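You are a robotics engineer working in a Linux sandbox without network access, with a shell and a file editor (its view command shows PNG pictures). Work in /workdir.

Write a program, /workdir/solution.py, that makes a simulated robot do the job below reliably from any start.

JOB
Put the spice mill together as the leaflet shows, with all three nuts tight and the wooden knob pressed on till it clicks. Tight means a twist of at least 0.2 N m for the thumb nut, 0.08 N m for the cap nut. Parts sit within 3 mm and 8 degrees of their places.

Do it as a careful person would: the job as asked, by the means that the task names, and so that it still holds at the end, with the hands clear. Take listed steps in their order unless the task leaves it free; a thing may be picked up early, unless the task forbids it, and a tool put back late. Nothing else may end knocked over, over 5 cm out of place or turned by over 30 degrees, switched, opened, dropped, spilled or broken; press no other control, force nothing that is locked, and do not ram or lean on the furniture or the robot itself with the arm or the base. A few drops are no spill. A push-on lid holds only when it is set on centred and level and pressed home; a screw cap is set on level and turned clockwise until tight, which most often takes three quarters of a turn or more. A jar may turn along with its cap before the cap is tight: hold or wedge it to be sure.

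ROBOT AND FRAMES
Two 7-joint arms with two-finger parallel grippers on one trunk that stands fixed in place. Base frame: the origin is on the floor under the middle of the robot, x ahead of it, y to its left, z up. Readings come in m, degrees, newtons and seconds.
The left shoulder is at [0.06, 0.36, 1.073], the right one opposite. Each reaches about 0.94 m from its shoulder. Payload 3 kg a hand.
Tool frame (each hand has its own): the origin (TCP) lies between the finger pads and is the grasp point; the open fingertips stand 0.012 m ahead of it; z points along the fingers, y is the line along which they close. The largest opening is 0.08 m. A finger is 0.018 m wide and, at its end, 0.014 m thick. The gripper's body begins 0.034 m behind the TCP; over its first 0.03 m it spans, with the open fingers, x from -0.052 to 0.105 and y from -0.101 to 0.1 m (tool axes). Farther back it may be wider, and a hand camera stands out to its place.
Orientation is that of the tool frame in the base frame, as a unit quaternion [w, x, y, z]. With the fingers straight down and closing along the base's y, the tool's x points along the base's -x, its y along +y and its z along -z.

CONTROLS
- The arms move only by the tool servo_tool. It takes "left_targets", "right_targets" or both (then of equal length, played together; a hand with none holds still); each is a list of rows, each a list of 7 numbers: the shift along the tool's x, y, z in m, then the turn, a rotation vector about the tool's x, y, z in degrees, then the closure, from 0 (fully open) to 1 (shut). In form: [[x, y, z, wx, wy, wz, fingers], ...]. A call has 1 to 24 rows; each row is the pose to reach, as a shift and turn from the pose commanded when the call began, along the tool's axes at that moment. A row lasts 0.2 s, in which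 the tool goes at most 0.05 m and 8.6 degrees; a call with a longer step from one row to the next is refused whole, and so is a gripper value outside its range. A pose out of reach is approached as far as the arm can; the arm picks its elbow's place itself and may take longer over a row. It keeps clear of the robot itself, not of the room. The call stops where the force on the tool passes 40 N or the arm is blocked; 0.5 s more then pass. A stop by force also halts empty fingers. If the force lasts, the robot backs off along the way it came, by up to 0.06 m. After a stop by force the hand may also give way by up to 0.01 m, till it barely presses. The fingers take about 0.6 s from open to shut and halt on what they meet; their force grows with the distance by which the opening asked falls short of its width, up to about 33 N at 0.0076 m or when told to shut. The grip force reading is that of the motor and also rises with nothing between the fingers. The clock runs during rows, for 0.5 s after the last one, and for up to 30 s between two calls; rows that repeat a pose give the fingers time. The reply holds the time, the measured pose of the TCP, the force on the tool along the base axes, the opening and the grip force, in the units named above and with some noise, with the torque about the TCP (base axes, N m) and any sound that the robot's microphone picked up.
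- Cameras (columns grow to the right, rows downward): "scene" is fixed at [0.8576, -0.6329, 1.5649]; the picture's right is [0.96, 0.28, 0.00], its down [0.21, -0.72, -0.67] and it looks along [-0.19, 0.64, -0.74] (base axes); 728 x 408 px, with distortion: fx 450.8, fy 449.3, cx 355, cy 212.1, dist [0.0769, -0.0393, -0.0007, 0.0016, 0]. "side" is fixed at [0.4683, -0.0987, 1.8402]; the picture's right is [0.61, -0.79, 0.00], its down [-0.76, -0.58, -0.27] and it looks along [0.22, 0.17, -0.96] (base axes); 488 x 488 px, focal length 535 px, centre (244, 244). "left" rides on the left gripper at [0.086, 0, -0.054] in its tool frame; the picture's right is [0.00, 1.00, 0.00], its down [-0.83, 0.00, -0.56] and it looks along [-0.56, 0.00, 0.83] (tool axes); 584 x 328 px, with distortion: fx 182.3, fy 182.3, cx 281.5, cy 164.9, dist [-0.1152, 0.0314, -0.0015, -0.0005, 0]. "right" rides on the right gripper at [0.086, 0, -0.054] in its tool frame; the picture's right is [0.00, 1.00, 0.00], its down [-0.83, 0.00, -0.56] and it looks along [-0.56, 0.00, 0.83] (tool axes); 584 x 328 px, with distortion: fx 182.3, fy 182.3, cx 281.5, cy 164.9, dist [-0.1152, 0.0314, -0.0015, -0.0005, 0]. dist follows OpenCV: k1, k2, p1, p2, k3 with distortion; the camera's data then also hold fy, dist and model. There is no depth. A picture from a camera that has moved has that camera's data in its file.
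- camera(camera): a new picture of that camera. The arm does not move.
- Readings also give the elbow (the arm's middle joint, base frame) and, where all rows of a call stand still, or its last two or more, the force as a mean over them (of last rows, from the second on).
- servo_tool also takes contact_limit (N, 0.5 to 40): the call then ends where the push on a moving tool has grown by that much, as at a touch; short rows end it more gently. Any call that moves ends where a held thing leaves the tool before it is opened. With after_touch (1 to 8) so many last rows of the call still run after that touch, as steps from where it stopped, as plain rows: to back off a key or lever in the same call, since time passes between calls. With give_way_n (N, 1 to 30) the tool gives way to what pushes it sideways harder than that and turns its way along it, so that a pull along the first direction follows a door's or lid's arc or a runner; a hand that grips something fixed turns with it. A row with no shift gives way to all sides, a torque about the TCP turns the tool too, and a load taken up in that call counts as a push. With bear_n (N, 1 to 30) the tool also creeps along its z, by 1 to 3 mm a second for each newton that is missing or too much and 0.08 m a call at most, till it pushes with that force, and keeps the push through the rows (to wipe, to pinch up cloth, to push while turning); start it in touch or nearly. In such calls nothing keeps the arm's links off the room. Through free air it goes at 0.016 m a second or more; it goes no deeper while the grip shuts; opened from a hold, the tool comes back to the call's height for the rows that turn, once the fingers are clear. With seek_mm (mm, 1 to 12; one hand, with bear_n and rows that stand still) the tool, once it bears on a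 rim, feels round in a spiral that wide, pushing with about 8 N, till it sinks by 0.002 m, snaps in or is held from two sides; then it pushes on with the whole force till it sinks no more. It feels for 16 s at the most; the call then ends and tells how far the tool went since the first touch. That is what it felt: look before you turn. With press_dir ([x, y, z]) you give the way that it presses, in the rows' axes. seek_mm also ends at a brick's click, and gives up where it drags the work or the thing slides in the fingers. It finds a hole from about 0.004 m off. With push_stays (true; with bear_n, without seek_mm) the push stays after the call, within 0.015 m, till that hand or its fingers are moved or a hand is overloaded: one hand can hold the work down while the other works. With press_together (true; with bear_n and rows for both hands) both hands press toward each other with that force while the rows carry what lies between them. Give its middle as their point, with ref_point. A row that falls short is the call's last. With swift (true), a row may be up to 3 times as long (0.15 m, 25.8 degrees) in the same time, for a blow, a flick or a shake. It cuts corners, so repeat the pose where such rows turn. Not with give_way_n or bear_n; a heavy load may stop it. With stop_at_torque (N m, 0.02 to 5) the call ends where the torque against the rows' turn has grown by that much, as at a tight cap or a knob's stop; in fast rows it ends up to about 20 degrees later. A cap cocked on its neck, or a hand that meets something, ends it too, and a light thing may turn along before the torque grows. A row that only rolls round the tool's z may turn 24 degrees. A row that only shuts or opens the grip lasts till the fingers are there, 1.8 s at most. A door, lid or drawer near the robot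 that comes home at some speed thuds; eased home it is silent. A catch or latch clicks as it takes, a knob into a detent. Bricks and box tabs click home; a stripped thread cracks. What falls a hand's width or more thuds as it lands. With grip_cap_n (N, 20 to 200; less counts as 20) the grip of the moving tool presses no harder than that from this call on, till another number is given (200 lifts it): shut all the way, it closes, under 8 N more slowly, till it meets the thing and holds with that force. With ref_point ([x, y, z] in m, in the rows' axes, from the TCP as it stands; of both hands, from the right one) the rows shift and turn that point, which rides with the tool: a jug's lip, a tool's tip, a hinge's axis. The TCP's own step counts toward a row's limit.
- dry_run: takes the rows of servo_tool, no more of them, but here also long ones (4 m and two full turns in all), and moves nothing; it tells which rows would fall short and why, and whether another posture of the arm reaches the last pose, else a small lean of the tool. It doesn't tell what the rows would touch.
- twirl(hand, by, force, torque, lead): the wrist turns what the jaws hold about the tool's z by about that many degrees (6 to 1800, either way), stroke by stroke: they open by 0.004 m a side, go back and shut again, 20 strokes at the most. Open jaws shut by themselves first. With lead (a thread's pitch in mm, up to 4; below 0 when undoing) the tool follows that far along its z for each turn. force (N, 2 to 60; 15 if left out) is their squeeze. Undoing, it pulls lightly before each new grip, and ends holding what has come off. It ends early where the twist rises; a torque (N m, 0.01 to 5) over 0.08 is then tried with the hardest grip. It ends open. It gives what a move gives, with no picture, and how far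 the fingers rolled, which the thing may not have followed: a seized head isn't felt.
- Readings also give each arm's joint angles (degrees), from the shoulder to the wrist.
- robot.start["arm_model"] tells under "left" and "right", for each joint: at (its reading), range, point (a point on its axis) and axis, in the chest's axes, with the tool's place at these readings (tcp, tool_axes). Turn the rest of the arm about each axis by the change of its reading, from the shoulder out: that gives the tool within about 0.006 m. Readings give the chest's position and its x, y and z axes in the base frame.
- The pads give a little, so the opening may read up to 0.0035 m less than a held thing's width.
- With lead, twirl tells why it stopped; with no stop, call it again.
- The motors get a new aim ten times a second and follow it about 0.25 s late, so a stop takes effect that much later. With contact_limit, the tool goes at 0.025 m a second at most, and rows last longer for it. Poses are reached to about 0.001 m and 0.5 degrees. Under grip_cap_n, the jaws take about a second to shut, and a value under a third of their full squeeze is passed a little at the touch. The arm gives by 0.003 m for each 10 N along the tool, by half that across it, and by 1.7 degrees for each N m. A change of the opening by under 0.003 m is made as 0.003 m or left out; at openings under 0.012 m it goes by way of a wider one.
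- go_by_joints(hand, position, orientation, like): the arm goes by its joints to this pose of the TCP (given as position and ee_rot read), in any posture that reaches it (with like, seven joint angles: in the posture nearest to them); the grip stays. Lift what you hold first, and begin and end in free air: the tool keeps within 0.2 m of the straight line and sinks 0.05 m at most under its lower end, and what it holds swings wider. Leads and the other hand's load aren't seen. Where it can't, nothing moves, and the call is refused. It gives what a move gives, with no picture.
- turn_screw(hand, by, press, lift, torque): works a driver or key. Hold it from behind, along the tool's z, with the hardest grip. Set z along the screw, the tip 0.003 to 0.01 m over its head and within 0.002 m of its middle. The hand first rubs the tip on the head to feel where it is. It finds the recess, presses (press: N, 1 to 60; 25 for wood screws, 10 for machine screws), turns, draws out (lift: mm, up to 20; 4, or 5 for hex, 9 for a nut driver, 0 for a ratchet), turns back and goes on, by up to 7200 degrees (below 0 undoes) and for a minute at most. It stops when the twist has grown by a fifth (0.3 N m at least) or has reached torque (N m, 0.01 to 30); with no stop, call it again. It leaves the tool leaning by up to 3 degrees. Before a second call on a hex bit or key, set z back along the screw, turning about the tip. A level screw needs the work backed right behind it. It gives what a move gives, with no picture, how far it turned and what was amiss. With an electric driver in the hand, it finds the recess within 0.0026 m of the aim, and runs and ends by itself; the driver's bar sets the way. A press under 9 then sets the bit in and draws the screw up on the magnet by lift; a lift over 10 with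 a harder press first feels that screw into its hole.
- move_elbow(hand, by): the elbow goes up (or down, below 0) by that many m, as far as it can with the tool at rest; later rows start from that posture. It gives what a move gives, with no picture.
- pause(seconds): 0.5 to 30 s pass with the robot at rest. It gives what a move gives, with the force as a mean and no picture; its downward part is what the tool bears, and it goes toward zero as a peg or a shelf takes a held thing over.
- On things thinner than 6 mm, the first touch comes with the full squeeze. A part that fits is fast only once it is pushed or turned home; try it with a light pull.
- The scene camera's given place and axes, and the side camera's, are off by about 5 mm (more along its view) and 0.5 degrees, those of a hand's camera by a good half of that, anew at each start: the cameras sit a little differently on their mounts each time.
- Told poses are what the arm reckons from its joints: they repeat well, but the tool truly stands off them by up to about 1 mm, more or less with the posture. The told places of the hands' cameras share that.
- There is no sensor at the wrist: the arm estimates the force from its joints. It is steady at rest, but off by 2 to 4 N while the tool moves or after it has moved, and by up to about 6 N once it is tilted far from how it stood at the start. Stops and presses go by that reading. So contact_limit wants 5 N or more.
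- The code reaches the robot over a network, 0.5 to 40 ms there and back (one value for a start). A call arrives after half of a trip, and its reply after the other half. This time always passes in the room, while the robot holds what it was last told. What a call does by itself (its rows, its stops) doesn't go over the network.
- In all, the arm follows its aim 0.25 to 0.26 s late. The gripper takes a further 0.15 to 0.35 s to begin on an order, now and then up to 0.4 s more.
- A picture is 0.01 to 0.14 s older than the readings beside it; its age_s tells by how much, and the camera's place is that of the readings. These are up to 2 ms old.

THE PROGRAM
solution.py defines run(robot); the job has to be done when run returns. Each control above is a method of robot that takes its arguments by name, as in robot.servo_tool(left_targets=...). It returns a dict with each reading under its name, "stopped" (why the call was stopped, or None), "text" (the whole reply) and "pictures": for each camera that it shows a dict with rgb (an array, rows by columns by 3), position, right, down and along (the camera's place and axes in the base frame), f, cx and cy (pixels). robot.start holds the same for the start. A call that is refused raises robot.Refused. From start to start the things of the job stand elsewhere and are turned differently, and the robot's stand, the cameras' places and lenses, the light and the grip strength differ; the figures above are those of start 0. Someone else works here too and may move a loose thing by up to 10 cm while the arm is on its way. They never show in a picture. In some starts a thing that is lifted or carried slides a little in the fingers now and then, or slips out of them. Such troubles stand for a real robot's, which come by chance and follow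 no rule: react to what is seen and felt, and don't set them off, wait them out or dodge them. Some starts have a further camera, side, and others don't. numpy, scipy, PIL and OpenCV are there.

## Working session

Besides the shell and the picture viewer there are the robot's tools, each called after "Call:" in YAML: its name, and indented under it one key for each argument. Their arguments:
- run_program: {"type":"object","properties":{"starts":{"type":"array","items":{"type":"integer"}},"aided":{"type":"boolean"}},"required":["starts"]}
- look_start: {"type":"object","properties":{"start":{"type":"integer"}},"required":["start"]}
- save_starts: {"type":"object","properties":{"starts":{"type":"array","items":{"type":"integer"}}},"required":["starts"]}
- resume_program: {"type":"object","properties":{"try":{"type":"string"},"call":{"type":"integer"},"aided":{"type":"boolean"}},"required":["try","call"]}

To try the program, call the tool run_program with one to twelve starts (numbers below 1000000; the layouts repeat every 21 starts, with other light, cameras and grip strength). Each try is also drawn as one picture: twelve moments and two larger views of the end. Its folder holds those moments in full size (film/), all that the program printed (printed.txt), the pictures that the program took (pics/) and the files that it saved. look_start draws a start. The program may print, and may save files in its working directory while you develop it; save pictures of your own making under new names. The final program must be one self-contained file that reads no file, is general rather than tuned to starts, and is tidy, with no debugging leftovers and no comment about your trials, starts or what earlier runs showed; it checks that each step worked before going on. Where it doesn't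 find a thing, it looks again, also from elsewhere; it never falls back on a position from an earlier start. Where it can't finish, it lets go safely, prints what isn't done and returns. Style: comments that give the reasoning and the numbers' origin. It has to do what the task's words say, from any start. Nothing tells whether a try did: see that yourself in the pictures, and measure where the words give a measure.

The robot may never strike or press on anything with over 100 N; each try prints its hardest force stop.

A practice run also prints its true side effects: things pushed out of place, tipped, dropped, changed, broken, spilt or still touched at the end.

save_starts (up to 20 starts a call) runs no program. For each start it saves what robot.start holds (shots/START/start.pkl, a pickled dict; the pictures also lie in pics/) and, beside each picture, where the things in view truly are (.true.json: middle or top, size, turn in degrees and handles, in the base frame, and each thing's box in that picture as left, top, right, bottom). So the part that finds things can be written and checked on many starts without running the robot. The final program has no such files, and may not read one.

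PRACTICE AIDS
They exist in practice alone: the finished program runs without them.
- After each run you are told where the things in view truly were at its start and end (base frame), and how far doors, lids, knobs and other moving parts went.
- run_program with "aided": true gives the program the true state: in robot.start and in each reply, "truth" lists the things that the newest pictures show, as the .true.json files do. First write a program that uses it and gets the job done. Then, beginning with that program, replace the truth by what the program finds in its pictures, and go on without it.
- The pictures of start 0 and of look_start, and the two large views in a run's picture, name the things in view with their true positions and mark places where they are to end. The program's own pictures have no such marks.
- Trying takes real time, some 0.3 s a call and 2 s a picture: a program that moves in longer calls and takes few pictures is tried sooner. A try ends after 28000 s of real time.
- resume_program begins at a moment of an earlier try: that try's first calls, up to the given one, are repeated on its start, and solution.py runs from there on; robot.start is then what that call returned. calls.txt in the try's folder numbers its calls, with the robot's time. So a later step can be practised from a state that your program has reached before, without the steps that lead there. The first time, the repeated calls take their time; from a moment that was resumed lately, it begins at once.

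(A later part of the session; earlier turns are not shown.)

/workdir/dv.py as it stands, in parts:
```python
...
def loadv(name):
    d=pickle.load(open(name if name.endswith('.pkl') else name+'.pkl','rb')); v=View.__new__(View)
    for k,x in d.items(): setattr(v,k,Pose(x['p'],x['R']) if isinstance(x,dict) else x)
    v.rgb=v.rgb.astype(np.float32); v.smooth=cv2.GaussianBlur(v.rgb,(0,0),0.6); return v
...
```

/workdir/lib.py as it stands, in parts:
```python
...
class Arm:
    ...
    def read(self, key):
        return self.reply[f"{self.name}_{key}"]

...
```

Call:
run_program:
  starts: [0,1,2,3,4,5,6,7,8,9,10,11]
  aided: true

```text
start 0: the program ran to its end; ended at 62 s after 36 calls; force stops 0; side effects: none; picture: runs/024_start0/film.png
truly, at the start (base frame, m): mill case middle [0.765, 0.087, 0.82], turned -102.0 degrees; spice drawer middle [0.656, 0.23, 0.761], turned -90.0 degrees; mill shaft middle [0.779, 0.236, 0.813], turned -80.0 degrees; cone burr middle [0.688, 0.297, 0.752], turned -55.0 degrees; ring burr middle [0.688, 0.372, 0.75], turned -98.0 degrees; brass hopper middle [0.918, 0.339, 0.761], turned -116.0 degrees; iron bridge middle [0.839, -0.101, 0.745], turned -103.0 degrees; bronze bush middle [0.666, -0.091, 0.75], turned -62.0 degrees; spacer ring middle [0.76, -0.121, 0.746], turned -114.0 degrees; crank arm middle [0.63, -0.004, 0.753], turned -90.0 degrees; thumb nut middle [0.715, -0.176, 0.748], turned -83.0 degrees; thumb nut middle [0.772, -0.304, 0.748], turned -67.0 degrees; cap nut middle [0.745, -0.24, 0.751], turned -75.0 degrees; wooden knob middle [0.597, -0.163, 0.757], turned -93.0 degrees; shaft holder middle [0.779, 0.236, 0.753], turned -80.0 degrees
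truly, at the end (base frame, m): mill case middle [0.765, 0.087, 0.82], turned -102.0 degrees; spice drawer middle [0.656, 0.23, 0.761], turned -90.0 degrees; mill shaft middle [0.779, 0.236, 0.813], turned -80.0 degrees; cone burr middle [0.688, 0.297, 0.752], turned -55.0 degrees; ring burr middle [0.688, 0.372, 0.75], turned -98.0 degrees; brass hopper middle [0.918, 0.339, 0.761], turned -116.0 degrees; iron bridge middle [0.839, -0.101, 0.745], turned -103.0 degrees; bronze bush middle [0.666, -0.091, 0.75], turned -62.0 degrees; spacer ring middle [0.76, -0.121, 0.746], turned -114.0 degrees; crank arm middle [0.63, -0.004, 0.753], turned -90.0 degrees; thumb nut middle [0.715, -0.176, 0.748], turned -83.0 degrees; thumb nut middle [0.772, -0.304, 0.748], turned -67.0 degrees; cap nut middle [0.745, -0.24, 0.751], turned -75.0 degrees; wooden knob middle [0.597, -0.163, 0.757], turned -93.0 degrees; shaft holder middle [0.779, 0.236, 0.753], turned -80.0 degrees; mill leaflet middle [1.01, -0.021, 0.873], turned -84.0 degrees
t=10 p=[ 738.4 -300.1  960.3] F=[-0.1  0.3 -0.4] Mz=0.02 w=79.9 g=0.0   [-6.6, 22.7, 12.1, 111.8, -14.0, 26.8, -164.8]
t=12 p=[ 737.1 -159.5  960.1] F=[ 1.6  0.1 -2.7] Mz=-0.12 w=79.9 g=0.0   [7.7, 26.6, 9.9, 104.9, -18.7, 30.7, -149.5]
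t=14 p=[738.2 -21.  959.4] F=[ 1.  -1.2 -0.5] Mz=0.15 w=79.9 g=0.1   [19.8, 36.1, 9.7, 88.8, -23.6, 39.8, -137.0]
mount right [ 0.32  0.73 -2.83] [-0.1  -0.2   0.08] [766.2  87.  740. ] yaw -102.2 lean 0.0 0.9
t=43 p=[736.8 399.6 959.7] F=[0.8 0.8 0.2] Mz=-0.35 w=79.9 g=0.0   [-13.6, 22.1, 10.3, 113.1, -6.1, 24.9, -179.6]
t=45 p=[738.7 260.9 960.4] F=[0.5 0.6 0.4] Mz=-0.40 w=79.9 g=0.1   [1.5, 23.2, 7.2, 110.5, -12.4, 27.4, -162.2]
t=47 p=[738.6 119.7 960. ] F=[-0.1 -0.2 -0.6] Mz=-0.22 w=79.9 g=0.0   [13.4, 28.8, 7.4, 101.1, -18.4, 32.8, -146.4]
mount left [0.14 1.46 5.31] [-0.01  0.13 -0.52] [764.8  87.3 740. ] yaw -101.5 lean 0.0 0.91
['bridge', 'bush', 'cap nut', 'case', 'cone', 'crank', 'drawer', 'holder', 'hopper', 'knob', 'leaflet', 'ring', 'second thumb nut', 'shaft', 'spacer', 'thumb nut']

start 1: the program ran to its end; ended at 63 s after 36 calls; force stops 0; side effects: none; picture: runs/024_start1/film.png
truly, at the start (base frame, m): mill case middle [0.764, 0.073, 0.82], turned -93.0 degrees; spice drawer middle [0.676, 0.277, 0.761], turned -107.0 degrees; mill shaft middle [0.868, 0.247, 0.813], turned -111.0 degrees; cone burr middle [0.784, 0.292, 0.752], turned -77.0 degrees; ring burr middle [0.694, 0.388, 0.75], turned -95.0 degrees; brass hopper middle [0.914, 0.366, 0.761], turned -108.0 degrees; iron bridge middle [0.817, -0.124, 0.745], turned -89.0 degrees; bronze bush middle [0.714, -0.088, 0.75], turned -99.0 degrees; spacer ring middle [0.764, -0.091, 0.746], turned -94.0 degrees; crank arm middle [0.635, 0.02, 0.753], turned -79.0 degrees; thumb nut middle [0.72, -0.203, 0.748], turned -61.0 degrees; thumb nut middle [0.871, -0.332, 0.748], turned -69.0 degrees; cap nut middle [0.794, -0.272, 0.751], turned -79.0 degrees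; wooden knob middle [0.783, -0.222, 0.757], turned -109.0 degrees
truly, at the end (base frame, m): mill case middle [0.764, 0.073, 0.82], turned -93.0 degrees; spice drawer middle [0.676, 0.277, 0.761], turned -107.0 degrees; mill shaft middle [0.868, 0.247, 0.813], turned -111.0 degrees; cone burr middle [0.784, 0.292, 0.752], turned -77.0 degrees; ring burr middle [0.694, 0.388, 0.75], turned -95.0 degrees; brass hopper middle [0.914, 0.366, 0.761], turned -108.0 degrees; iron bridge middle [0.817, -0.124, 0.745], turned -89.0 degrees; bronze bush middle [0.714, -0.088, 0.75], turned -99.0 degrees; spacer ring middle [0.764, -0.091, 0.746], turned -94.0 degrees; crank arm middle [0.635, 0.02, 0.753], turned -79.0 degrees; thumb nut middle [0.72, -0.203, 0.748], turned -61.0 degrees; thumb nut middle [0.871, -0.332, 0.748], turned -69.0 degrees; cap nut middle [0.794, -0.272, 0.751], turned -79.0 degrees; wooden knob middle [0.783, -0.222, 0.757], turned -109.0 degrees; shaft holder middle [0.868, 0.247, 0.753], turned -111.0 degrees; mill leaflet middle [1.007, -0.029, 0.873], turned -84.0 degrees
t=11 p=[ 737.7 -299.3  960.2] F=[ 1.3 -0.1  1.1] Mz=0.05 w=80.0 g=0.0   [-12.5, 23.3, 18.2, 112.0, -18.1, 26.5, -162.6]
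t=12 p=[ 740.  -161.   959.8] F=[ 0.9 -1.5 -0.8] Mz=0.08 w=80.0 g=0.1   [1.4, 27.8, 16.8, 104.0, -25.1, 32.0, -145.3]
t=14 p=[737.4 -19.8 960.7] F=[-0.6  0.  -0.4] Mz=-0.04 w=80.0 g=0.0   [14.4, 36.7, 16.6, 88.6, -29.2, 41.0, -133.7]
mount right [-0.3   1.34  5.12] [-0.17  0.34  0.26] [765.1  74.6 740. ] yaw -93.4 lean 0.0 0.92
t=44 p=[737.3 399.9 960.9] F=[ 0.2 -1.5  0.9] Mz=0.26 w=80.0 g=0.0   [-12.3, 22.0, 9.1, 112.8, -4.6, 25.5, -180.6]
t=46 p=[738.  261.1 959.5] F=[-1.4 -0.6 -0.9] Mz=0.05 w=80.0 g=0.1   [2.7, 23.0, 5.9, 110.9, -11.5, 26.9, -162.7]
t=47 p=[737.5 118.8 961.1] F=[ 0.2 -0.2  0.6] Mz=0.12 w=80.0 g=0.0   [14.6, 28.5, 6.2, 101.3, -17.7, 32.5, -147.2]
mount left [-1.62  2.   -2.9 ] [-0.36  0.17 -0.04] [763.6  72.8 740. ] yaw -92.8 lean 0.0 0.88
['bridge', 'bush', 'cap nut', 'case', 'cone', 'crank', 'drawer', 'holder', 'hopper', 'knob', 'leaflet', 'ring', 'second thumb nut', 'shaft', 'spacer', 'thumb nut']

start 2: the program ran to its end; ended at 64 s after 36 calls; force stops 0; side effects: none; picture: runs/024_start2/film.png
truly, at the start (base frame, m): mill case middle [0.784, 0.086, 0.82], turned -116.0 degrees; spice drawer middle [0.65, 0.25, 0.761], turned -97.0 degrees; mill shaft middle [0.797, 0.249, 0.813], turned -100.0 degrees; cone burr middle [0.765, 0.325, 0.752], turned -93.0 degrees; ring burr middle [0.611, 0.336, 0.75], turned -82.0 degrees; brass hopper middle [0.85, 0.395, 0.761], turned -74.0 degrees; iron bridge middle [0.836, -0.162, 0.745], turned -103.0 degrees; bronze bush middle [0.816, -0.058, 0.75], turned -84.0 degrees; spacer ring middle [0.675, -0.166, 0.746], turned -114.0 degrees; crank arm middle [0.604, -0.069, 0.753], turned -61.0 degrees; thumb nut middle [0.711, -0.24, 0.748], turned -96.0 degrees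; thumb nut middle [0.738, -0.306, 0.748], turned -114.0 degrees; cap nut middle [0.905, -0.232, 0.751], turned -96.0 degrees; wooden knob middle [0.616, -0.157, 0.757], turned -61.0 degrees
truly, at the end (base frame, m): mill case middle [0.784, 0.086, 0.82], turned -116.0 degrees; spice drawer middle [0.65, 0.25, 0.761], turned -97.0 degrees; mill shaft middle [0.797, 0.249, 0.813], turned -100.0 degrees; cone burr middle [0.765, 0.325, 0.752], turned -93.0 degrees; brass hopper middle [0.85, 0.395, 0.761], turned -74.0 degrees; iron bridge middle [0.836, -0.162, 0.745], turned -103.0 degrees; bronze bush middle [0.816, -0.058, 0.75], turned -84.0 degrees; spacer ring middle [0.675, -0.166, 0.746], turned -114.0 degrees; crank arm middle [0.604, -0.069, 0.753], turned -61.0 degrees; thumb nut middle [0.711, -0.24, 0.748], turned -96.0 degrees; thumb nut middle [0.738, -0.306, 0.748], turned -114.0 degrees; cap nut middle [0.905, -0.232, 0.751], turned -96.0 degrees; wooden knob middle [0.616, -0.157, 0.757], turned -61.0 degrees; shaft holder middle [0.797, 0.249, 0.753], turned -100.0 degrees; mill leaflet middle [0.996, 0.065, 0.873], turned -88.0 degrees
t=11 p=[ 738.6 -301.1  960.1] F=[ 0.7  0.  -0.6] Mz=-0.06 w=79.9 g=0.1   [-8.0, 22.9, 13.4, 111.8, -15.3, 26.6, -164.0]
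t=13 p=[ 736.9 -160.   960.1] F=[ 0.6 -1.  -1.3] Mz=0.03 w=79.9 g=0.1   [4.7, 27.0, 13.2, 104.6, -21.7, 31.5, -147.8]
t=15 p=[738.1 -19.1 959.7] F=[-0.4 -0.5 -1.3] Mz=-0.23 w=79.9 g=0.1   [18.8, 36.1, 11.0, 88.9, -24.3, 39.7, -136.6]
mount right [ 0.9  -0.29  0.27] [-0.3  -0.28  0.3 ] [784.3  86.2 740. ] yaw -115.8 lean 0.0 0.9
t=45 p=[737.9 399.6 959.7] F=[-1.1 -1.  -1.7] Mz=0.00 w=79.9 g=0.0   [-6.5, 22.0, 3.2, 112.5, 0.0, 25.8, -184.0]
t=47 p=[738.4 259.  959.9] F=[-1.  -1.1 -0.8] Mz=-0.10 w=79.9 g=0.2   [6.3, 22.9, 2.3, 111.1, -8.7, 26.1, -164.4]
t=49 p=[738.2 121.5 959.8] F=[-0.3  1.3 -2.4] Mz=-0.07 w=79.9 g=0.1   [19.3, 28.5, 0.8, 101.3, -13.3, 32.3, -149.6]
mount left [ 3.77 -1.96 -1.24] [-0.41  0.01  0.48] [783.2  84.6 740. ] yaw -116.2 lean 0.0 0.87
['bridge', 'bush', 'cap nut', 'case', 'cone', 'crank', 'drawer', 'holder', 'hopper', 'knob', 'leaflet', 'ring', 'second thumb nut', 'shaft', 'spacer', 'thumb nut']

start 3: the program ran to its end; ended at 63 s after 36 calls; force stops 0; side effects: none; picture: runs/024_start3/film.png
truly, at the start (base frame, m): mill case middle [0.743, 0.07, 0.82], turned -105.0 degrees; spice drawer middle [0.69, 0.24, 0.761], turned -88.0 degrees; mill shaft middle [0.858, 0.214, 0.813], turned -84.0 degrees; cone burr middle [0.739, 0.315, 0.752], turned -69.0 degrees; ring burr middle [0.621, 0.35, 0.75], turned -125.0 degrees; brass hopper middle [0.844, 0.392, 0.761], turned -109.0 degrees; iron bridge middle [0.881, -0.144, 0.745], turned -89.0 degrees; bronze bush middle [0.831, -0.064, 0.75], turned -103.0 degrees; spacer ring middle [0.782, -0.083, 0.746], turned -78.0 degrees; crank arm middle [0.684, -0.118, 0.753], turned -74.0 degrees; thumb nut middle [0.799, -0.246, 0.748], turned -104.0 degrees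; thumb nut middle [0.741, -0.211, 0.748], turned -112.0 degrees; cap nut middle [0.783, -0.297, 0.751], turned -72.0 degrees; wooden knob middle [0.606, -0.109, 0.757], turned -52.0 degrees
truly, at the end (base frame, m): mill case middle [0.743, 0.07, 0.82], turned -105.0 degrees; spice drawer middle [0.69, 0.24, 0.761], turned -88.0 degrees; mill shaft middle [0.858, 0.214, 0.813], turned -84.0 degrees; cone burr middle [0.739, 0.315, 0.752], turned -69.0 degrees; ring burr middle [0.621, 0.35, 0.75], turned -125.0 degrees; brass hopper middle [0.844, 0.392, 0.761], turned -109.0 degrees; iron bridge middle [0.881, -0.144, 0.745], turned -89.0 degrees; bronze bush middle [0.831, -0.064, 0.75], turned -103.0 degrees; spacer ring middle [0.782, -0.083, 0.746], turned -78.0 degrees; crank arm middle [0.684, -0.118, 0.753], turned -74.0 degrees; thumb nut middle [0.799, -0.246, 0.748], turned -104.0 degrees; thumb nut middle [0.741, -0.211, 0.748], turned -112.0 degrees; cap nut middle [0.783, -0.297, 0.751], turned -72.0 degrees; wooden knob middle [0.606, -0.109, 0.757], turned -52.0 degrees; shaft holder middle [0.858, 0.214, 0.753], turned -84.0 degrees; mill leaflet middle [1.009, 0.108, 0.873], turned -90.0 degrees
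t=11 p=[ 737.9 -300.5  959.4] F=[-1.4 -2.1  0.6] Mz=-0.07 w=80.0 g=0.0   [-8.5, 22.9, 14.0, 111.7, -15.3, 27.0, -164.0]
t=13 p=[ 738.4 -160.4  961. ] F=[-2.5 -3.8  1.6] Mz=-0.02 w=80.0 g=0.1   [4.4, 27.1, 13.5, 104.2, -21.9, 31.8, -147.3]
t=15 p=[736.7 -20.1 960. ] F=[ 0.  -2.6  0.4] Mz=0.03 w=80.0 g=0.2   [18.2, 35.9, 11.7, 89.3, -25.1, 39.5, -136.2]
mount right [-0.76 -2.11 -1.88] [-0.32 -0.35  0.02] [742.5  71.1 740. ] yaw -104.8 lean 0.0 0.92
t=44 p=[737.5 401.5 960.4] F=[ 0.7  0.1 -0.2] Mz=0.09 w=80.0 g=0.0   [-7.8, 21.9, 4.4, 112.6, -0.4, 25.6, -183.5]
t=46 p=[738.5 258.6 959.7] F=[0.8 1.7 0.3] Mz=0.07 w=80.0 g=0.1   [5.3, 23.1, 3.5, 110.7, -9.4, 26.8, -164.1]
t=47 p=[738.6 120.6 959.2] F=[-0.3  1.3  0.9] Mz=0.15 w=80.0 g=0.0   [18.6, 28.6, 1.6, 101.3, -14.4, 32.2, -149.0]
mount left [-0.24 -3.64 -2.44] [-0.16  0.1  -0.12] [742.3  70.6 740. ] yaw -104.4 lean 0.0 0.87
['bridge', 'bush', 'cap nut', 'case', 'cone', 'crank', 'drawer', 'holder', 'hopper', 'knob', 'leaflet', 'ring', 'second thumb nut', 'shaft', 'spacer', 'thumb nut']

start 4: the program ran to its end; ended at 64 s after 36 calls; force stops 0; side effects: none; picture: runs/024_start4/film.png
truly, at the start (base frame, m): mill case middle [0.781, 0.046, 0.82], turned -77.0 degrees; spice drawer middle [0.625, 0.243, 0.761], turned -98.0 degrees; mill shaft middle [0.783, 0.222, 0.813], turned -73.0 degrees; cone burr middle [0.743, 0.308, 0.752], turned -103.0 degrees; ring burr middle [0.636, 0.344, 0.75], turned -124.0 degrees; brass hopper middle [0.904, 0.304, 0.761], turned -94.0 degrees; iron bridge middle [0.837, -0.152, 0.745], turned -76.0 degrees; bronze bush middle [0.756, -0.101, 0.75], turned -107.0 degrees; spacer ring middle [0.761, -0.155, 0.746], turned -105.0 degrees; crank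 arm middle [0.661, -0.038, 0.753], turned -79.0 degrees; thumb nut middle [0.777, -0.223, 0.748], turned -108.0 degrees; thumb nut middle [0.813, -0.312, 0.748], turned -85.0 degrees; cap nut middle [0.899, -0.299, 0.751], turned -82.0 degrees; wooden knob middle [0.714, -0.3, 0.757], turned -122.0 degrees; shaft holder middle [0.783, 0.222, 0.753], turned -73.0 degrees
truly, at the end (base frame, m): mill case middle [0.781, 0.046, 0.82], turned -77.0 degrees; spice drawer middle [0.625, 0.243, 0.761], turned -98.0 degrees; mill shaft middle [0.783, 0.222, 0.813], turned -73.0 degrees; cone burr middle [0.743, 0.308, 0.752], turned -103.0 degrees; ring burr middle [0.636, 0.344, 0.75], turned -124.0 degrees; brass hopper middle [0.904, 0.304, 0.761], turned -94.0 degrees; iron bridge middle [0.837, -0.152, 0.745], turned -76.0 degrees; bronze bush middle [0.756, -0.101, 0.75], turned -107.0 degrees; spacer ring middle [0.761, -0.155, 0.746], turned -105.0 degrees; crank arm middle [0.661, -0.038, 0.753], turned -79.0 degrees; thumb nut middle [0.777, -0.223, 0.748], turned -108.0 degrees; thumb nut middle [0.813, -0.312, 0.748], turned -85.0 degrees; cap nut middle [0.899, -0.299, 0.751], turned -82.0 degrees; wooden knob middle [0.714, -0.3, 0.757], turned -122.0 degrees; shaft holder middle [0.783, 0.222, 0.753], turned -73.0 degrees; mill leaflet middle [1.011, 0.023, 0.873], turned -92.0 degrees
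t=11 p=[ 737.9 -300.   959.7] F=[-0.2  0.5 -0.2] Mz=-0.07 w=80.0 g=0.1   [-9.0, 23.0, 14.5, 111.7, -15.1, 26.9, -164.0]
t=13 p=[ 737.2 -160.8  959.9] F=[ 1.1  0.9 -0.5] Mz=-0.07 w=80.0 g=0.0   [4.3, 27.0, 13.5, 104.8, -22.5, 31.2, -147.0]
t=15 p=[737.8 -19.7 960.3] F=[1.  0.6 0.3] Mz=-0.20 w=80.0 g=0.0   [18.2, 36.1, 11.8, 88.8, -25.3, 40.0, -136.0]
mount right [ 1.   -1.44 -0.13] [-0.2  -0.25  0.5 ] [781.5  46.4 740. ] yaw -77.1 lean 0.0 0.93
t=44 p=[737.7 400.7 961.2] F=[ 0.5 -1.  -0.2] Mz=-0.07 w=80.0 g=0.1   [-11.5, 22.0, 8.2, 112.6, -4.0, 25.6, -181.0]
t=46 p=[738.9 259.9 959.2] F=[0.  0.2 0.9] Mz=0.28 w=80.0 g=0.0   [3.9, 23.2, 4.8, 110.6, -11.1, 26.9, -162.6]
t=48 p=[737.1 120.2 960.5] F=[0.3 1.4 0.7] Mz=0.09 w=80.0 g=0.0   [15.5, 28.4, 5.1, 101.5, -17.2, 32.5, -147.3]
mount left [ 2.99 -1.33  1.46] [-0.57  0.14  0.16] [779.9  47.7 740. ] yaw -76.8 lean 0.0 0.9
['bridge', 'bush', 'cap nut', 'case', 'cone', 'crank', 'drawer', 'holder', 'hopper', 'knob', 'leaflet', 'ring', 'second thumb nut', 'shaft', 'spacer', 'thumb nut']

start 5: the program ran to its end; ended at 65 s after 36 calls; force stops 0; side effects: none; picture: runs/024_start5/film.png
truly, at the start (base frame, m): mill case middle [0.753, 0.057, 0.82], turned -62.0 degrees; spice drawer middle [0.71, 0.221, 0.761], turned -78.0 degrees; mill shaft middle [0.82, 0.206, 0.813], turned -84.0 degrees; cone burr middle [0.786, 0.339, 0.752], turned -98.0 degrees; ring burr middle [0.687, 0.362, 0.75], turned -66.0 degrees; brass hopper middle [0.923, 0.3, 0.761], turned -82.0 degrees; iron bridge middle [0.824, -0.135, 0.745], turned -97.0 degrees; bronze bush middle [0.698, -0.092, 0.75], turned -70.0 degrees; spacer ring middle [0.761, -0.154, 0.746], turned -90.0 degrees; crank arm middle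 [0.593, -0.068, 0.753], turned -84.0 degrees; thumb nut middle [0.725, -0.216, 0.748], turned -115.0 degrees; thumb nut middle [0.779, -0.279, 0.748], turned -67.0 degrees; cap nut middle [0.727, -0.298, 0.751], turned -105.0 degrees; wooden knob middle [0.661, -0.181, 0.757], turned -62.0 degrees; shaft holder middle [0.82, 0.206, 0.753], turned -84.0 degrees
truly, at the end (base frame, m): mill case middle [0.753, 0.057, 0.82], turned -62.0 degrees; spice drawer middle [0.71, 0.221, 0.761], turned -78.0 degrees; mill shaft middle [0.82, 0.206, 0.813], turned -84.0 degrees; cone burr middle [0.786, 0.339, 0.752], turned -98.0 degrees; ring burr middle [0.687, 0.362, 0.75], turned -66.0 degrees; brass hopper middle [0.923, 0.3, 0.761], turned -82.0 degrees; iron bridge middle [0.824, -0.135, 0.745], turned -97.0 degrees; bronze bush middle [0.698, -0.092, 0.75], turned -70.0 degrees; spacer ring middle [0.761, -0.154, 0.746], turned -90.0 degrees; crank arm middle [0.593, -0.068, 0.753], turned -84.0 degrees; thumb nut middle [0.725, -0.216, 0.748], turned -115.0 degrees; thumb nut middle [0.779, -0.279, 0.748], turned -67.0 degrees; cap nut middle [0.727, -0.298, 0.751], turned -105.0 degrees; wooden knob middle [0.661, -0.181, 0.757], turned -62.0 degrees; shaft holder middle [0.82, 0.206, 0.753], turned -84.0 degrees; mill leaflet middle [0.995, 0.014, 0.873], turned -86.0 degrees
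t=12 p=[ 737.9 -299.8  961. ] F=[-1.5 -1.6  0. ] Mz=0.10 w=80.0 g=0.0   [-9.9, 22.8, 15.4, 112.0, -16.2, 26.4, -163.4]
t=14 p=[ 737.8 -160.5  960.4] F=[ 0.  -0.4 -0.2] Mz=0.22 w=80.0 g=0.1   [3.1, 27.2, 14.8, 104.5, -22.7, 31.5, -147.0]
t=16 p=[738.6 -20.8 959.6] F=[ 1.6 -0.4 -0.7] Mz=0.10 w=80.0 g=0.0   [17.4, 36.3, 12.7, 88.7, -25.9, 40.3, -135.8]
mount right [ 6.14 -1.27  5.44] [ 0.25 -0.69  1.22] [753.3  57.9 740. ] yaw -63.4 lean 0.0 0.89
t=46 p=[738.2 400.3 960.2] F=[-1.4 -0.3  2.2] Mz=-0.08 w=80.0 g=0.2   [-11.6, 22.2, 8.3, 112.6, -3.8, 25.6, -181.1]
t=48 p=[737.8 260.4 960.4] F=[0.1 2.3 1.6] Mz=-0.17 w=80.0 g=0.0   [3.2, 23.0, 5.5, 110.9, -10.8, 26.9, -163.3]
t=50 p=[737.9 119.4 960.5] F=[-0.2  0.4  1.9] Mz=0.02 w=80.0 g=0.0   [15.2, 28.6, 5.5, 101.1, -17.3, 32.7, -147.3]
mount left [-1.51  0.51 -6.37] [-0.4   0.18  0.57] [752.4  56.9 740. ] yaw -62.1 lean 0.0 0.93
['bridge', 'bush', 'cap nut', 'case', 'cone', 'crank', 'drawer', 'holder', 'hopper', 'knob', 'leaflet', 'ring', 'second thumb nut', 'shaft', 'spacer', 'thumb nut']

start 6: the program ran to its end; ended at 62 s after 36 calls; force stops 0; side effects: none; picture: runs/024_start6/film.png
truly, at the start (base frame, m): mill case middle [0.777, 0.089, 0.82], turned -90.0 degrees; spice drawer middle [0.662, 0.221, 0.761], turned -85.0 degrees; mill shaft middle [0.776, 0.228, 0.813], turned -83.0 degrees; cone burr middle [0.758, 0.311, 0.752], turned -67.0 degrees; ring burr middle [0.709, 0.404, 0.75], turned -92.0 degrees; brass hopper middle [0.9, 0.318, 0.761], turned -89.0 degrees; iron bridge middle [0.857, -0.1, 0.745], turned -103.0 degrees; bronze bush middle [0.786, -0.108, 0.75], turned -94.0 degrees; spacer ring middle [0.731, -0.034, 0.746], turned -121.0 degrees; crank arm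 middle [0.708, -0.131, 0.753], turned -101.0 degrees; thumb nut middle [0.792, -0.202, 0.748], turned -110.0 degrees; thumb nut middle [0.857, -0.308, 0.748], turned -66.0 degrees; cap nut middle [0.717, -0.232, 0.751], turned -94.0 degrees; wooden knob middle [0.779, -0.283, 0.757], turned -108.0 degrees; shaft holder middle [0.776, 0.228, 0.753], turned -83.0 degrees
truly, at the end (base frame, m): mill case middle [0.777, 0.089, 0.82], turned -90.0 degrees; spice drawer middle [0.662, 0.221, 0.761], turned -85.0 degrees; mill shaft middle [0.776, 0.228, 0.813], turned -83.0 degrees; cone burr middle [0.758, 0.311, 0.752], turned -67.0 degrees; ring burr middle [0.709, 0.404, 0.75], turned -92.0 degrees; brass hopper middle [0.9, 0.318, 0.761], turned -89.0 degrees; iron bridge middle [0.857, -0.1, 0.745], turned -103.0 degrees; bronze bush middle [0.786, -0.108, 0.75], turned -94.0 degrees; spacer ring middle [0.731, -0.034, 0.746], turned -121.0 degrees; crank arm middle [0.708, -0.131, 0.753], turned -101.0 degrees; thumb nut middle [0.792, -0.202, 0.748], turned -110.0 degrees; thumb nut middle [0.857, -0.308, 0.748], turned -66.0 degrees; cap nut middle [0.717, -0.232, 0.751], turned -94.0 degrees; wooden knob middle [0.779, -0.283, 0.757], turned -108.0 degrees; shaft holder middle [0.776, 0.228, 0.753], turned -83.0 degrees; mill leaflet middle [1.017, 0.012, 0.873], turned -87.0 degrees
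t=10 p=[ 738.4 -298.7  960. ] F=[-0.3 -2.6  0.5] Mz=0.06 w=80.0 g=0.2   [-9.5, 23.0, 15.2, 111.9, -16.1, 26.4, -163.5]
t=12 p=[ 737.7 -160.8  960.4] F=[-0.8 -2.8  0.4] Mz=-0.01 w=80.0 g=0.0   [3.5, 27.1, 14.4, 104.8, -22.8, 31.1, -146.8]
t=14 p=[738.1 -19.8 960.4] F=[ 0.8 -1.7 -1. ] Mz=0.08 w=80.0 g=0.0   [17.6, 36.3, 12.5, 88.5, -25.0, 40.5, -136.4]
mount right [0.63 1.52 1.07] [-0.34  0.26 -0.76] [775.8  88.4 740. ] yaw -88.8 lean 0.0 0.89
t=43 p=[738.1 400.6 960.7] F=[ 1.1 -1.2  1.2] Mz=0.15 w=80.0 g=0.1   [-14.7, 22.4, 11.4, 112.4, -5.7, 26.0, -180.4]
t=45 p=[737.8 259.8 958.7] F=[-0.4 -0.1  0.9] Mz=0.04 w=80.0 g=0.1   [-1.2, 23.4, 10.1, 110.6, -14.2, 27.3, -161.1]
t=46 p=[739.2 120.6 959.7] F=[ 0.8 -0.5  0.6] Mz=0.10 w=80.0 g=0.0   [13.2, 28.8, 7.6, 101.1, -19.8, 32.6, -145.5]
mount left [ -2.82   0.99 -10.66] [-0.12  0.02 -0.54] [776.2  87.9 740. ] yaw -89.2 lean 0.0 0.91
['bridge', 'bush', 'cap nut', 'case', 'cone', 'crank', 'drawer', 'holder', 'hopper', 'knob', 'leaflet', 'ring', 'second thumb nut', 'shaft', 'spacer', 'thumb nut']

start 7: the program ran to its end; ended at 64 s after 36 calls; force stops 0; side effects: none; picture: runs/024_start7/film.png
truly, at the start (base frame, m): mill case middle [0.804, 0.091, 0.82], turned -88.0 degrees; spice drawer middle [0.648, 0.158, 0.761], turned -100.0 degrees; mill shaft middle [0.811, 0.232, 0.813], turned -64.0 degrees; cone burr middle [0.741, 0.319, 0.752], turned -102.0 degrees; ring burr middle [0.689, 0.374, 0.75], turned -90.0 degrees; brass hopper middle [0.841, 0.363, 0.761], turned -89.0 degrees; iron bridge middle [0.848, -0.106, 0.745], turned -94.0 degrees; bronze bush middle [0.784, -0.06, 0.75], turned -78.0 degrees; spacer ring middle [0.686, -0.107, 0.746], turned -117.0 degrees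; crank arm middle [0.622, -0.004, 0.753], turned -70.0 degrees; thumb nut middle [0.789, -0.205, 0.748], turned -108.0 degrees; thumb nut middle [0.825, -0.329, 0.748], turned -62.0 degrees; cap nut middle [0.777, -0.273, 0.751], turned -110.0 degrees; wooden knob middle [0.677, -0.219, 0.757], turned -120.0 degrees
truly, at the end (base frame, m): mill case middle [0.804, 0.091, 0.82], turned -88.0 degrees; spice drawer middle [0.648, 0.158, 0.761], turned -100.0 degrees; mill shaft middle [0.811, 0.232, 0.813], turned -64.0 degrees; cone burr middle [0.741, 0.319, 0.752], turned -102.0 degrees; ring burr middle [0.689, 0.374, 0.75], turned -90.0 degrees; brass hopper middle [0.841, 0.363, 0.761], turned -89.0 degrees; iron bridge middle [0.848, -0.106, 0.745], turned -94.0 degrees; bronze bush middle [0.784, -0.06, 0.75], turned -78.0 degrees; spacer ring middle [0.686, -0.107, 0.746], turned -117.0 degrees; crank arm middle [0.622, -0.004, 0.753], turned -70.0 degrees; thumb nut middle [0.789, -0.205, 0.748], turned -108.0 degrees; thumb nut middle [0.825, -0.329, 0.748], turned -62.0 degrees; cap nut middle [0.777, -0.273, 0.751], turned -110.0 degrees; wooden knob middle [0.677, -0.219, 0.757], turned -120.0 degrees; shaft holder middle [0.811, 0.232, 0.753], turned -64.0 degrees; mill leaflet middle [1.026, 0.024, 0.873], turned -90.0 degrees
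t=11 p=[ 738.  -299.8  960.2] F=[-0.1  0.2  0.2] Mz=-0.09 w=79.9 g=0.0   [-8.6, 22.9, 14.1, 111.9, -15.2, 26.6, -164.1]
t=12 p=[ 738. -161.  960.] F=[-1.6  2.   1.6] Mz=0.08 w=79.9 g=0.0   [4.5, 27.1, 13.3, 104.5, -22.2, 31.5, -147.3]
t=14 p=[738.3 -19.4 960.8] F=[-0.1  1.4  0.2] Mz=-0.07 w=79.9 g=0.2   [18.2, 36.2, 11.8, 88.5, -25.0, 40.4, -136.3]
mount right [ 1.9  -2.13 -1.24] [ 0.02 -0.6   0.39] [805.3  92.1 740. ] yaw -88.6 lean 0.0 0.93
t=44 p=[737.7 400.1 960.3] F=[-1.8  0.5 -2.3] Mz=-0.11 w=79.9 g=0.0   [-13.5, 22.2, 10.2, 112.7, -4.8, 25.5, -180.7]
t=46 p=[738.  260.3 959.2] F=[ 0.4  2.4 -1.4] Mz=-0.22 w=79.9 g=0.0   [2.1, 23.2, 6.7, 110.6, -12.4, 27.3, -162.1]
t=48 p=[738.2 120.7 960.3] F=[-0.2  0.6 -1.9] Mz=0.04 w=79.9 g=0.0   [13.7, 28.6, 7.0, 101.2, -18.3, 32.7, -146.9]
mount left [-0.4   1.21 -2.9 ] [-0.32  0.13 -0.12] [804.3  91.6 740. ] yaw -88.1 lean 0.0 0.89
['bridge', 'bush', 'cap nut', 'case', 'cone', 'crank', 'drawer', 'holder', 'hopper', 'knob', 'leaflet', 'ring', 'second thumb nut', 'shaft', 'spacer', 'thumb nut']

start 8: the program ran to its end; ended at 62 s after 36 calls; force stops 0; side effects: none; picture: runs/024_start8/film.png
truly, at the start (base frame, m): mill case middle [0.751, 0.073, 0.82], turned -98.0 degrees; spice drawer middle [0.623, 0.218, 0.761], turned -96.0 degrees; mill shaft middle [0.792, 0.242, 0.813], turned -67.0 degrees; cone burr middle [0.772, 0.356, 0.752], turned -71.0 degrees; ring burr middle [0.653, 0.362, 0.75], turned -61.0 degrees; brass hopper middle [0.88, 0.366, 0.761], turned -111.0 degrees; iron bridge middle [0.822, -0.152, 0.745], turned -78.0 degrees; bronze bush middle [0.641, 0.056, 0.75], turned -74.0 degrees; spacer ring middle [0.74, -0.092, 0.746], turned -68.0 degrees; crank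 arm middle [0.612, -0.132, 0.753], turned -123.0 degrees; thumb nut middle [0.737, -0.208, 0.748], turned -69.0 degrees; thumb nut middle [0.702, -0.287, 0.748], turned -73.0 degrees; cap nut middle [0.799, -0.249, 0.751], turned -88.0 degrees; wooden knob middle [0.665, -0.215, 0.757], turned -103.0 degrees; shaft holder middle [0.792, 0.242, 0.753], turned -67.0 degrees
truly, at the end (base frame, m): mill case middle [0.751, 0.073, 0.82], turned -98.0 degrees; spice drawer middle [0.623, 0.218, 0.761], turned -96.0 degrees; mill shaft middle [0.792, 0.242, 0.813], turned -67.0 degrees; cone burr middle [0.772, 0.356, 0.752], turned -71.0 degrees; brass hopper middle [0.88, 0.366, 0.761], turned -111.0 degrees; iron bridge middle [0.822, -0.152, 0.745], turned -78.0 degrees; bronze bush middle [0.641, 0.056, 0.75], turned -74.0 degrees; spacer ring middle [0.74, -0.092, 0.746], turned -68.0 degrees; crank arm middle [0.612, -0.132, 0.753], turned -123.0 degrees; thumb nut middle [0.737, -0.208, 0.748], turned -69.0 degrees; thumb nut middle [0.702, -0.287, 0.748], turned -73.0 degrees; cap nut middle [0.799, -0.249, 0.751], turned -88.0 degrees; wooden knob middle [0.665, -0.215, 0.757], turned -103.0 degrees; shaft holder middle [0.792, 0.242, 0.753], turned -67.0 degrees; mill leaflet middle [1.005, 0.069, 0.873], turned -86.0 degrees
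t=11 p=[ 738.8 -300.   960.1] F=[-2.  -0.8 -0.4] Mz=0.00 w=80.2 g=0.0   [-10.5, 23.2, 16.1, 111.8, -17.5, 26.5, -162.3]
t=12 p=[ 738.3 -160.3  960. ] F=[-0.7  0.2  1.9] Mz=0.00 w=80.2 g=0.1   [2.5, 27.4, 15.6, 104.3, -23.7, 31.8, -146.3]
t=14 p=[736.7 -20.1 960.5] F=[ 0.3 -1.2  2.6] Mz=-0.03 w=80.2 g=0.1   [16.8, 36.1, 13.4, 89.0, -26.2, 40.3, -135.5]
mount right [ 1.88 -0.84 -0.87] [-0.22  0.15  0.42] [751.1  74.3 740. ] yaw -97.9 lean 0.0 0.93
t=43 p=[738.6 399.5 960.2] F=[ 1.1 -0.7 -1. ] Mz=-0.12 w=80.2 g=0.1   [-13.4, 22.4, 10.3, 112.3, -6.3, 26.0, -179.1]
t=45 p=[737.6 261.4 960.5] F=[ 0.8  0.1 -1.4] Mz=-0.39 w=80.2 g=0.1   [-1.0, 23.1, 9.8, 110.8, -13.7, 27.3, -161.4]
t=46 p=[737.4 119.5 959.9] F=[ 3.2 -1.6 -1.3] Mz=-0.10 w=80.2 g=0.0   [13.4, 28.6, 7.4, 101.5, -19.1, 32.3, -146.3]
mount left [ 1.56  0.03 -3.65] [-0.   0.3 -0.5] [750.7  73.  740. ] yaw -97.5 lean 0.0 0.9
['bridge', 'bush', 'cap nut', 'case', 'cone', 'crank', 'drawer', 'holder', 'hopper', 'knob', 'leaflet', 'ring', 'second thumb nut', 'shaft', 'spacer', 'thumb nut']

start 9: the program ran to its end; ended at 63 s after 36 calls; force stops 0; side effects: none; picture: runs/024_start9/film.png
truly, at the start (base frame, m): mill case middle [0.755, 0.069, 0.82], turned -78.0 degrees; spice drawer middle [0.715, 0.216, 0.761], turned -81.0 degrees; mill shaft middle [0.827, 0.252, 0.813], turned -81.0 degrees; cone burr middle [0.758, 0.294, 0.752], turned -63.0 degrees; ring burr middle [0.599, 0.306, 0.75], turned -68.0 degrees; brass hopper middle [0.873, 0.372, 0.761], turned -53.0 degrees; iron bridge middle [0.826, -0.152, 0.745], turned -89.0 degrees; bronze bush middle [0.641, -0.026, 0.75], turned -105.0 degrees; spacer ring middle [0.756, -0.172, 0.746], turned -95.0 degrees; crank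 arm middle [0.676, -0.133, 0.753], turned -114.0 degrees; thumb nut middle [0.768, -0.232, 0.748], turned -91.0 degrees; thumb nut middle [0.803, -0.341, 0.748], turned -78.0 degrees; cap nut middle [0.878, -0.292, 0.751], turned -114.0 degrees; wooden knob middle [0.578, -0.151, 0.757], turned -100.0 degrees; shaft holder middle [0.827, 0.252, 0.753], turned -81.0 degrees
truly, at the end (base frame, m): mill case middle [0.755, 0.069, 0.82], turned -78.0 degrees; spice drawer middle [0.715, 0.216, 0.761], turned -81.0 degrees; mill shaft middle [0.827, 0.252, 0.813], turned -81.0 degrees; cone burr middle [0.758, 0.294, 0.752], turned -63.0 degrees; ring burr middle [0.599, 0.306, 0.75], turned -68.0 degrees; brass hopper middle [0.873, 0.372, 0.761], turned -53.0 degrees; iron bridge middle [0.826, -0.152, 0.745], turned -89.0 degrees; bronze bush middle [0.641, -0.026, 0.75], turned -105.0 degrees; spacer ring middle [0.756, -0.172, 0.746], turned -95.0 degrees; crank arm middle [0.676, -0.133, 0.753], turned -114.0 degrees; thumb nut middle [0.768, -0.232, 0.748], turned -91.0 degrees; thumb nut middle [0.803, -0.341, 0.748], turned -78.0 degrees; cap nut middle [0.878, -0.292, 0.751], turned -114.0 degrees; wooden knob middle [0.578, -0.151, 0.757], turned -100.0 degrees; shaft holder middle [0.827, 0.252, 0.753], turned -81.0 degrees; mill leaflet middle [1.002, 0.069, 0.873], turned -88.0 degrees
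t=10 p=[ 737.3 -300.4  960.6] F=[-0.8  1.2 -2. ] Mz=-0.08 w=80.0 g=0.1   [-9.8, 22.9, 15.3, 112.0, -15.9, 26.6, -163.5]
t=12 p=[ 738.4 -159.3  959.2] F=[ 0.2  0.2 -1.2] Mz=0.09 w=80.0 g=0.1   [3.5, 27.4, 14.5, 104.3, -22.9, 31.5, -147.0]
t=14 p=[737.2 -20.1 960.5] F=[0.6 1.4 0.3] Mz=0.02 w=80.0 g=0.0   [17.6, 36.0, 12.4, 89.0, -25.3, 40.0, -136.3]
mount right [2.8  2.24 1.31] [-0.03  0.43 -0.57] [756.1  68.7 740. ] yaw -77.8 lean 0.0 0.88
t=44 p=[738.2 399.1 960.3] F=[-0.7  0.5  1.8] Mz=-0.08 w=80.0 g=0.1   [-14.2, 22.3, 11.0, 112.6, -5.6, 25.6, -180.0]
t=45 p=[737.6 261.  959.7] F=[0.5 0.8 0.6] Mz=-0.11 w=80.0 g=0.0   [-0.9, 23.2, 9.7, 110.9, -14.1, 26.9, -160.9]
t=47 p=[737.9 119.8 959. ] F=[0.6 2.7 1.4] Mz=-0.23 w=80.0 g=0.0   [13.8, 28.8, 7.0, 101.1, -19.3, 32.9, -145.9]
mount left [-0.28 -2.61  3.21] [-0.16 -0.03  0.06] [755.1  70.  740. ] yaw -78.2 lean 0.0 0.9
['bridge', 'bush', 'cap nut', 'case', 'cone', 'crank', 'drawer', 'holder', 'hopper', 'knob', 'leaflet', 'ring', 'second thumb nut', 'shaft', 'spacer', 'thumb nut']

start 10: the program ran to its end; ended at 65 s after 36 calls; force stops 0; side effects: none; picture: runs/024_start10/film.png
truly, at the start (base frame, m): mill case middle [0.785, 0.053, 0.82], turned -77.0 degrees; spice drawer middle [0.68, 0.251, 0.761], turned -87.0 degrees; mill shaft middle [0.83, 0.245, 0.813], turned -105.0 degrees; cone burr middle [0.753, 0.379, 0.752], turned -83.0 degrees; ring burr middle [0.621, 0.374, 0.75], turned -68.0 degrees; brass hopper middle [0.856, 0.352, 0.761], turned -80.0 degrees; iron bridge middle [0.832, -0.15, 0.745], turned -91.0 degrees; bronze bush middle [0.703, -0.092, 0.75], turned -118.0 degrees; spacer ring middle [0.751, -0.121, 0.746], turned -106.0 degrees; crank arm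 middle [0.6, -0.024, 0.753], turned -91.0 degrees; thumb nut middle [0.775, -0.237, 0.748], turned -105.0 degrees; thumb nut middle [0.649, -0.297, 0.748], turned -107.0 degrees; cap nut middle [0.72, -0.285, 0.751], turned -81.0 degrees; wooden knob middle [0.721, -0.178, 0.757], turned -96.0 degrees; shaft holder middle [0.83, 0.245, 0.753], turned -105.0 degrees
truly, at the end (base frame, m): mill case middle [0.785, 0.053, 0.82], turned -77.0 degrees; spice drawer middle [0.68, 0.251, 0.761], turned -87.0 degrees; mill shaft middle [0.83, 0.245, 0.813], turned -105.0 degrees; cone burr middle [0.753, 0.379, 0.752], turned -83.0 degrees; ring burr middle [0.621, 0.374, 0.75], turned -68.0 degrees; brass hopper middle [0.856, 0.352, 0.761], turned -80.0 degrees; iron bridge middle [0.832, -0.15, 0.745], turned -91.0 degrees; bronze bush middle [0.703, -0.092, 0.75], turned -118.0 degrees; spacer ring middle [0.751, -0.121, 0.746], turned -106.0 degrees; crank arm middle [0.6, -0.024, 0.753], turned -91.0 degrees; thumb nut middle [0.775, -0.237, 0.748], turned -105.0 degrees; thumb nut middle [0.649, -0.297, 0.748], turned -107.0 degrees; cap nut middle [0.72, -0.285, 0.751], turned -81.0 degrees; wooden knob middle [0.721, -0.178, 0.757], turned -96.0 degrees; shaft holder middle [0.83, 0.245, 0.753], turned -105.0 degrees; mill leaflet middle [0.997, 0.066, 0.873], turned -85.0 degrees
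t=11 p=[ 737.3 -299.8  960.3] F=[-1.7  0.1  1.3] Mz=-0.01 w=80.0 g=0.1   [-16.2, 23.9, 22.0, 111.5, -20.5, 27.9, -160.8]
t=13 p=[ 738.9 -160.9  959.4] F=[ 1.5 -1.8  0.4] Mz=-0.06 w=80.0 g=0.1   [-1.9, 28.2, 20.3, 104.0, -27.8, 32.5, -143.8]
t=15 p=[738.2 -20.  959.8] F=[-0.2 -0.8 -0.7] Mz=0.10 w=80.0 g=0.1   [11.8, 37.4, 19.8, 88.3, -31.8, 41.7, -132.5]
mount right [-1.93 -1.17 -2.65] [-0.03 -0.14 -0.03] [785.3  54.  740. ] yaw -77.1 lean 0.0 0.94
t=46 p=[737.5 399.9 960.2] F=[-0.6 -0.7  0.5] Mz=-0.07 w=80.0 g=0.0   [-12.4, 22.2, 9.2, 112.8, -4.4, 25.3, -180.8]
t=47 p=[738.5 260.5 959.7] F=[-0.9  0.3  1.4] Mz=0.00 w=80.0 g=0.0   [2.9, 23.1, 5.8, 110.9, -11.3, 26.7, -162.6]
t=49 p=[737.6 119.6 960.3] F=[-0.1  0.9  0. ] Mz=-0.14 w=80.0 g=0.1   [14.8, 28.5, 5.9, 101.4, -17.7, 32.4, -147.0]
mount left [ 2.21 -0.57 -1.15] [-0.39 -0.31  0.93] [784.9  53.6 740. ] yaw -77.6 lean 0.0 0.93
['bridge', 'bush', 'cap nut', 'case', 'cone', 'crank', 'drawer', 'holder', 'hopper', 'knob', 'leaflet', 'ring', 'second thumb nut', 'shaft', 'spacer', 'thumb nut']

start 11: the program ran to its end; ended at 64 s after 36 calls; force stops 0; side effects: none; picture: runs/024_start11/film.png
truly, at the start (base frame, m): mill case middle [0.795, 0.034, 0.82], turned -101.0 degrees; spice drawer middle [0.677, 0.175, 0.761], turned -91.0 degrees; mill shaft middle [0.856, 0.184, 0.813], turned -81.0 degrees; cone burr middle [0.648, 0.342, 0.752], turned -113.0 degrees; ring burr middle [0.771, 0.251, 0.75], turned -78.0 degrees; brass hopper middle [0.899, 0.317, 0.761], turned -88.0 degrees; iron bridge middle [0.837, -0.158, 0.745], turned -109.0 degrees; bronze bush middle [0.711, -0.089, 0.75], turned -93.0 degrees; spacer ring middle [0.666, -0.156, 0.746], turned -117.0 degrees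; crank arm middle [0.628, -0.062, 0.753], turned -111.0 degrees; thumb nut middle [0.764, -0.213, 0.748], turned -101.0 degrees; thumb nut middle [0.845, -0.332, 0.748], turned -89.0 degrees; cap nut middle [0.763, -0.284, 0.751], turned -60.0 degrees; wooden knob middle [0.677, -0.229, 0.757], turned -95.0 degrees; shaft holder middle [0.856, 0.184, 0.753], turned -81.0 degrees
truly, at the end (base frame, m): mill case middle [0.795, 0.034, 0.82], turned -101.0 degrees; spice drawer middle [0.677, 0.175, 0.761], turned -91.0 degrees; mill shaft middle [0.856, 0.184, 0.813], turned -81.0 degrees; cone burr middle [0.648, 0.342, 0.752], turned -113.0 degrees; ring burr middle [0.771, 0.251, 0.75], turned -78.0 degrees; brass hopper middle [0.899, 0.317, 0.761], turned -88.0 degrees; iron bridge middle [0.837, -0.158, 0.745], turned -109.0 degrees; bronze bush middle [0.711, -0.089, 0.75], turned -93.0 degrees; spacer ring middle [0.666, -0.156, 0.746], turned -117.0 degrees; crank arm middle [0.628, -0.062, 0.753], turned -111.0 degrees; thumb nut middle [0.764, -0.213, 0.748], turned -101.0 degrees; thumb nut middle [0.845, -0.332, 0.748], turned -89.0 degrees; cap nut middle [0.763, -0.284, 0.751], turned -60.0 degrees; wooden knob middle [0.677, -0.229, 0.757], turned -95.0 degrees; shaft holder middle [0.856, 0.184, 0.753], turned -81.0 degrees; mill leaflet middle [1.012, 0.045, 0.873], turned -88.0 degrees
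t=11 p=[ 738.1 -299.4  961.1] F=[-0.5 -1.1 -0.4] Mz=0.07 w=80.0 g=0.1   [-14.7, 23.6, 20.5, 111.7, -20.3, 27.1, -160.5]
t=13 p=[ 738.3 -161.2  960.1] F=[ 1.1 -1.6 -0.5] Mz=0.10 w=80.0 g=0.1   [-0.8, 27.9, 19.2, 104.2, -27.1, 32.3, -144.0]
t=15 p=[737.1 -20.5 960.7] F=[ 0.8 -1.8 -0.3] Mz=-0.21 w=80.0 g=0.0   [12.0, 37.0, 19.4, 88.7, -30.5, 41.3, -133.9]
mount right [2.18 0.   6.91] [-0.2   0.1  -0.05] [797.1  34.9 740. ] yaw -100.6 lean 0.0 0.9
t=45 p=[738.3 400.7 960.1] F=[-0.5  2.   1.5] Mz=-0.11 w=80.0 g=0.2   [-12.9, 22.2, 9.6, 112.7, -5.1, 25.3, -180.4]
t=46 p=[737.8 259.4 960.1] F=[0.1 1.7 1.5] Mz=0.02 w=80.0 g=0.0   [2.5, 23.0, 6.3, 111.0, -12.1, 26.6, -162.0]
t=48 p=[737.9 120.3 960.1] F=[0.5 2.5 0.1] Mz=0.04 w=80.0 g=0.0   [14.0, 28.7, 6.8, 101.0, -17.9, 33.0, -147.1]
mount left [ 0.33 -2.42 -6.72] [-0.6  -0.42  0.53] [795.9  34.7 740. ] yaw -101.3 lean 0.0 0.83
['bridge', 'bush', 'cap nut', 'case', 'cone', 'crank', 'drawer', 'holder', 'hopper', 'knob', 'leaflet', 'ring', 'second thumb nut', 'shaft', 'spacer', 'thumb nut']
```

```bash
cd /workdir; cat > tv.py <<'EOF'
import sys
exec(open('lib.py').read()); exec(open('dv.py').read())
out=sys.argv[1]; cols=int(sys.argv[2]); sc=float(sys.argv[3])
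ims=[cv2.resize(loadv(f).rgb.astype(np.uint8),None,fx=sc,fy=sc,interpolation=cv2.INTER_CUBIC) for f in sys.argv[4:]]
while len(ims)%cols: ims.append(ims[0]*0)
cv2.imwrite(out,np.vstack([np.hstack(ims[i:i+cols]) for i in range(0,len(ims),cols)])[...,::-1])
EOF
python3 tv.py tmp/m.png 2 1.5 runs/024_start5/sv{0,1,2,5,4,3}.pkl
```

```text
(no output)
```

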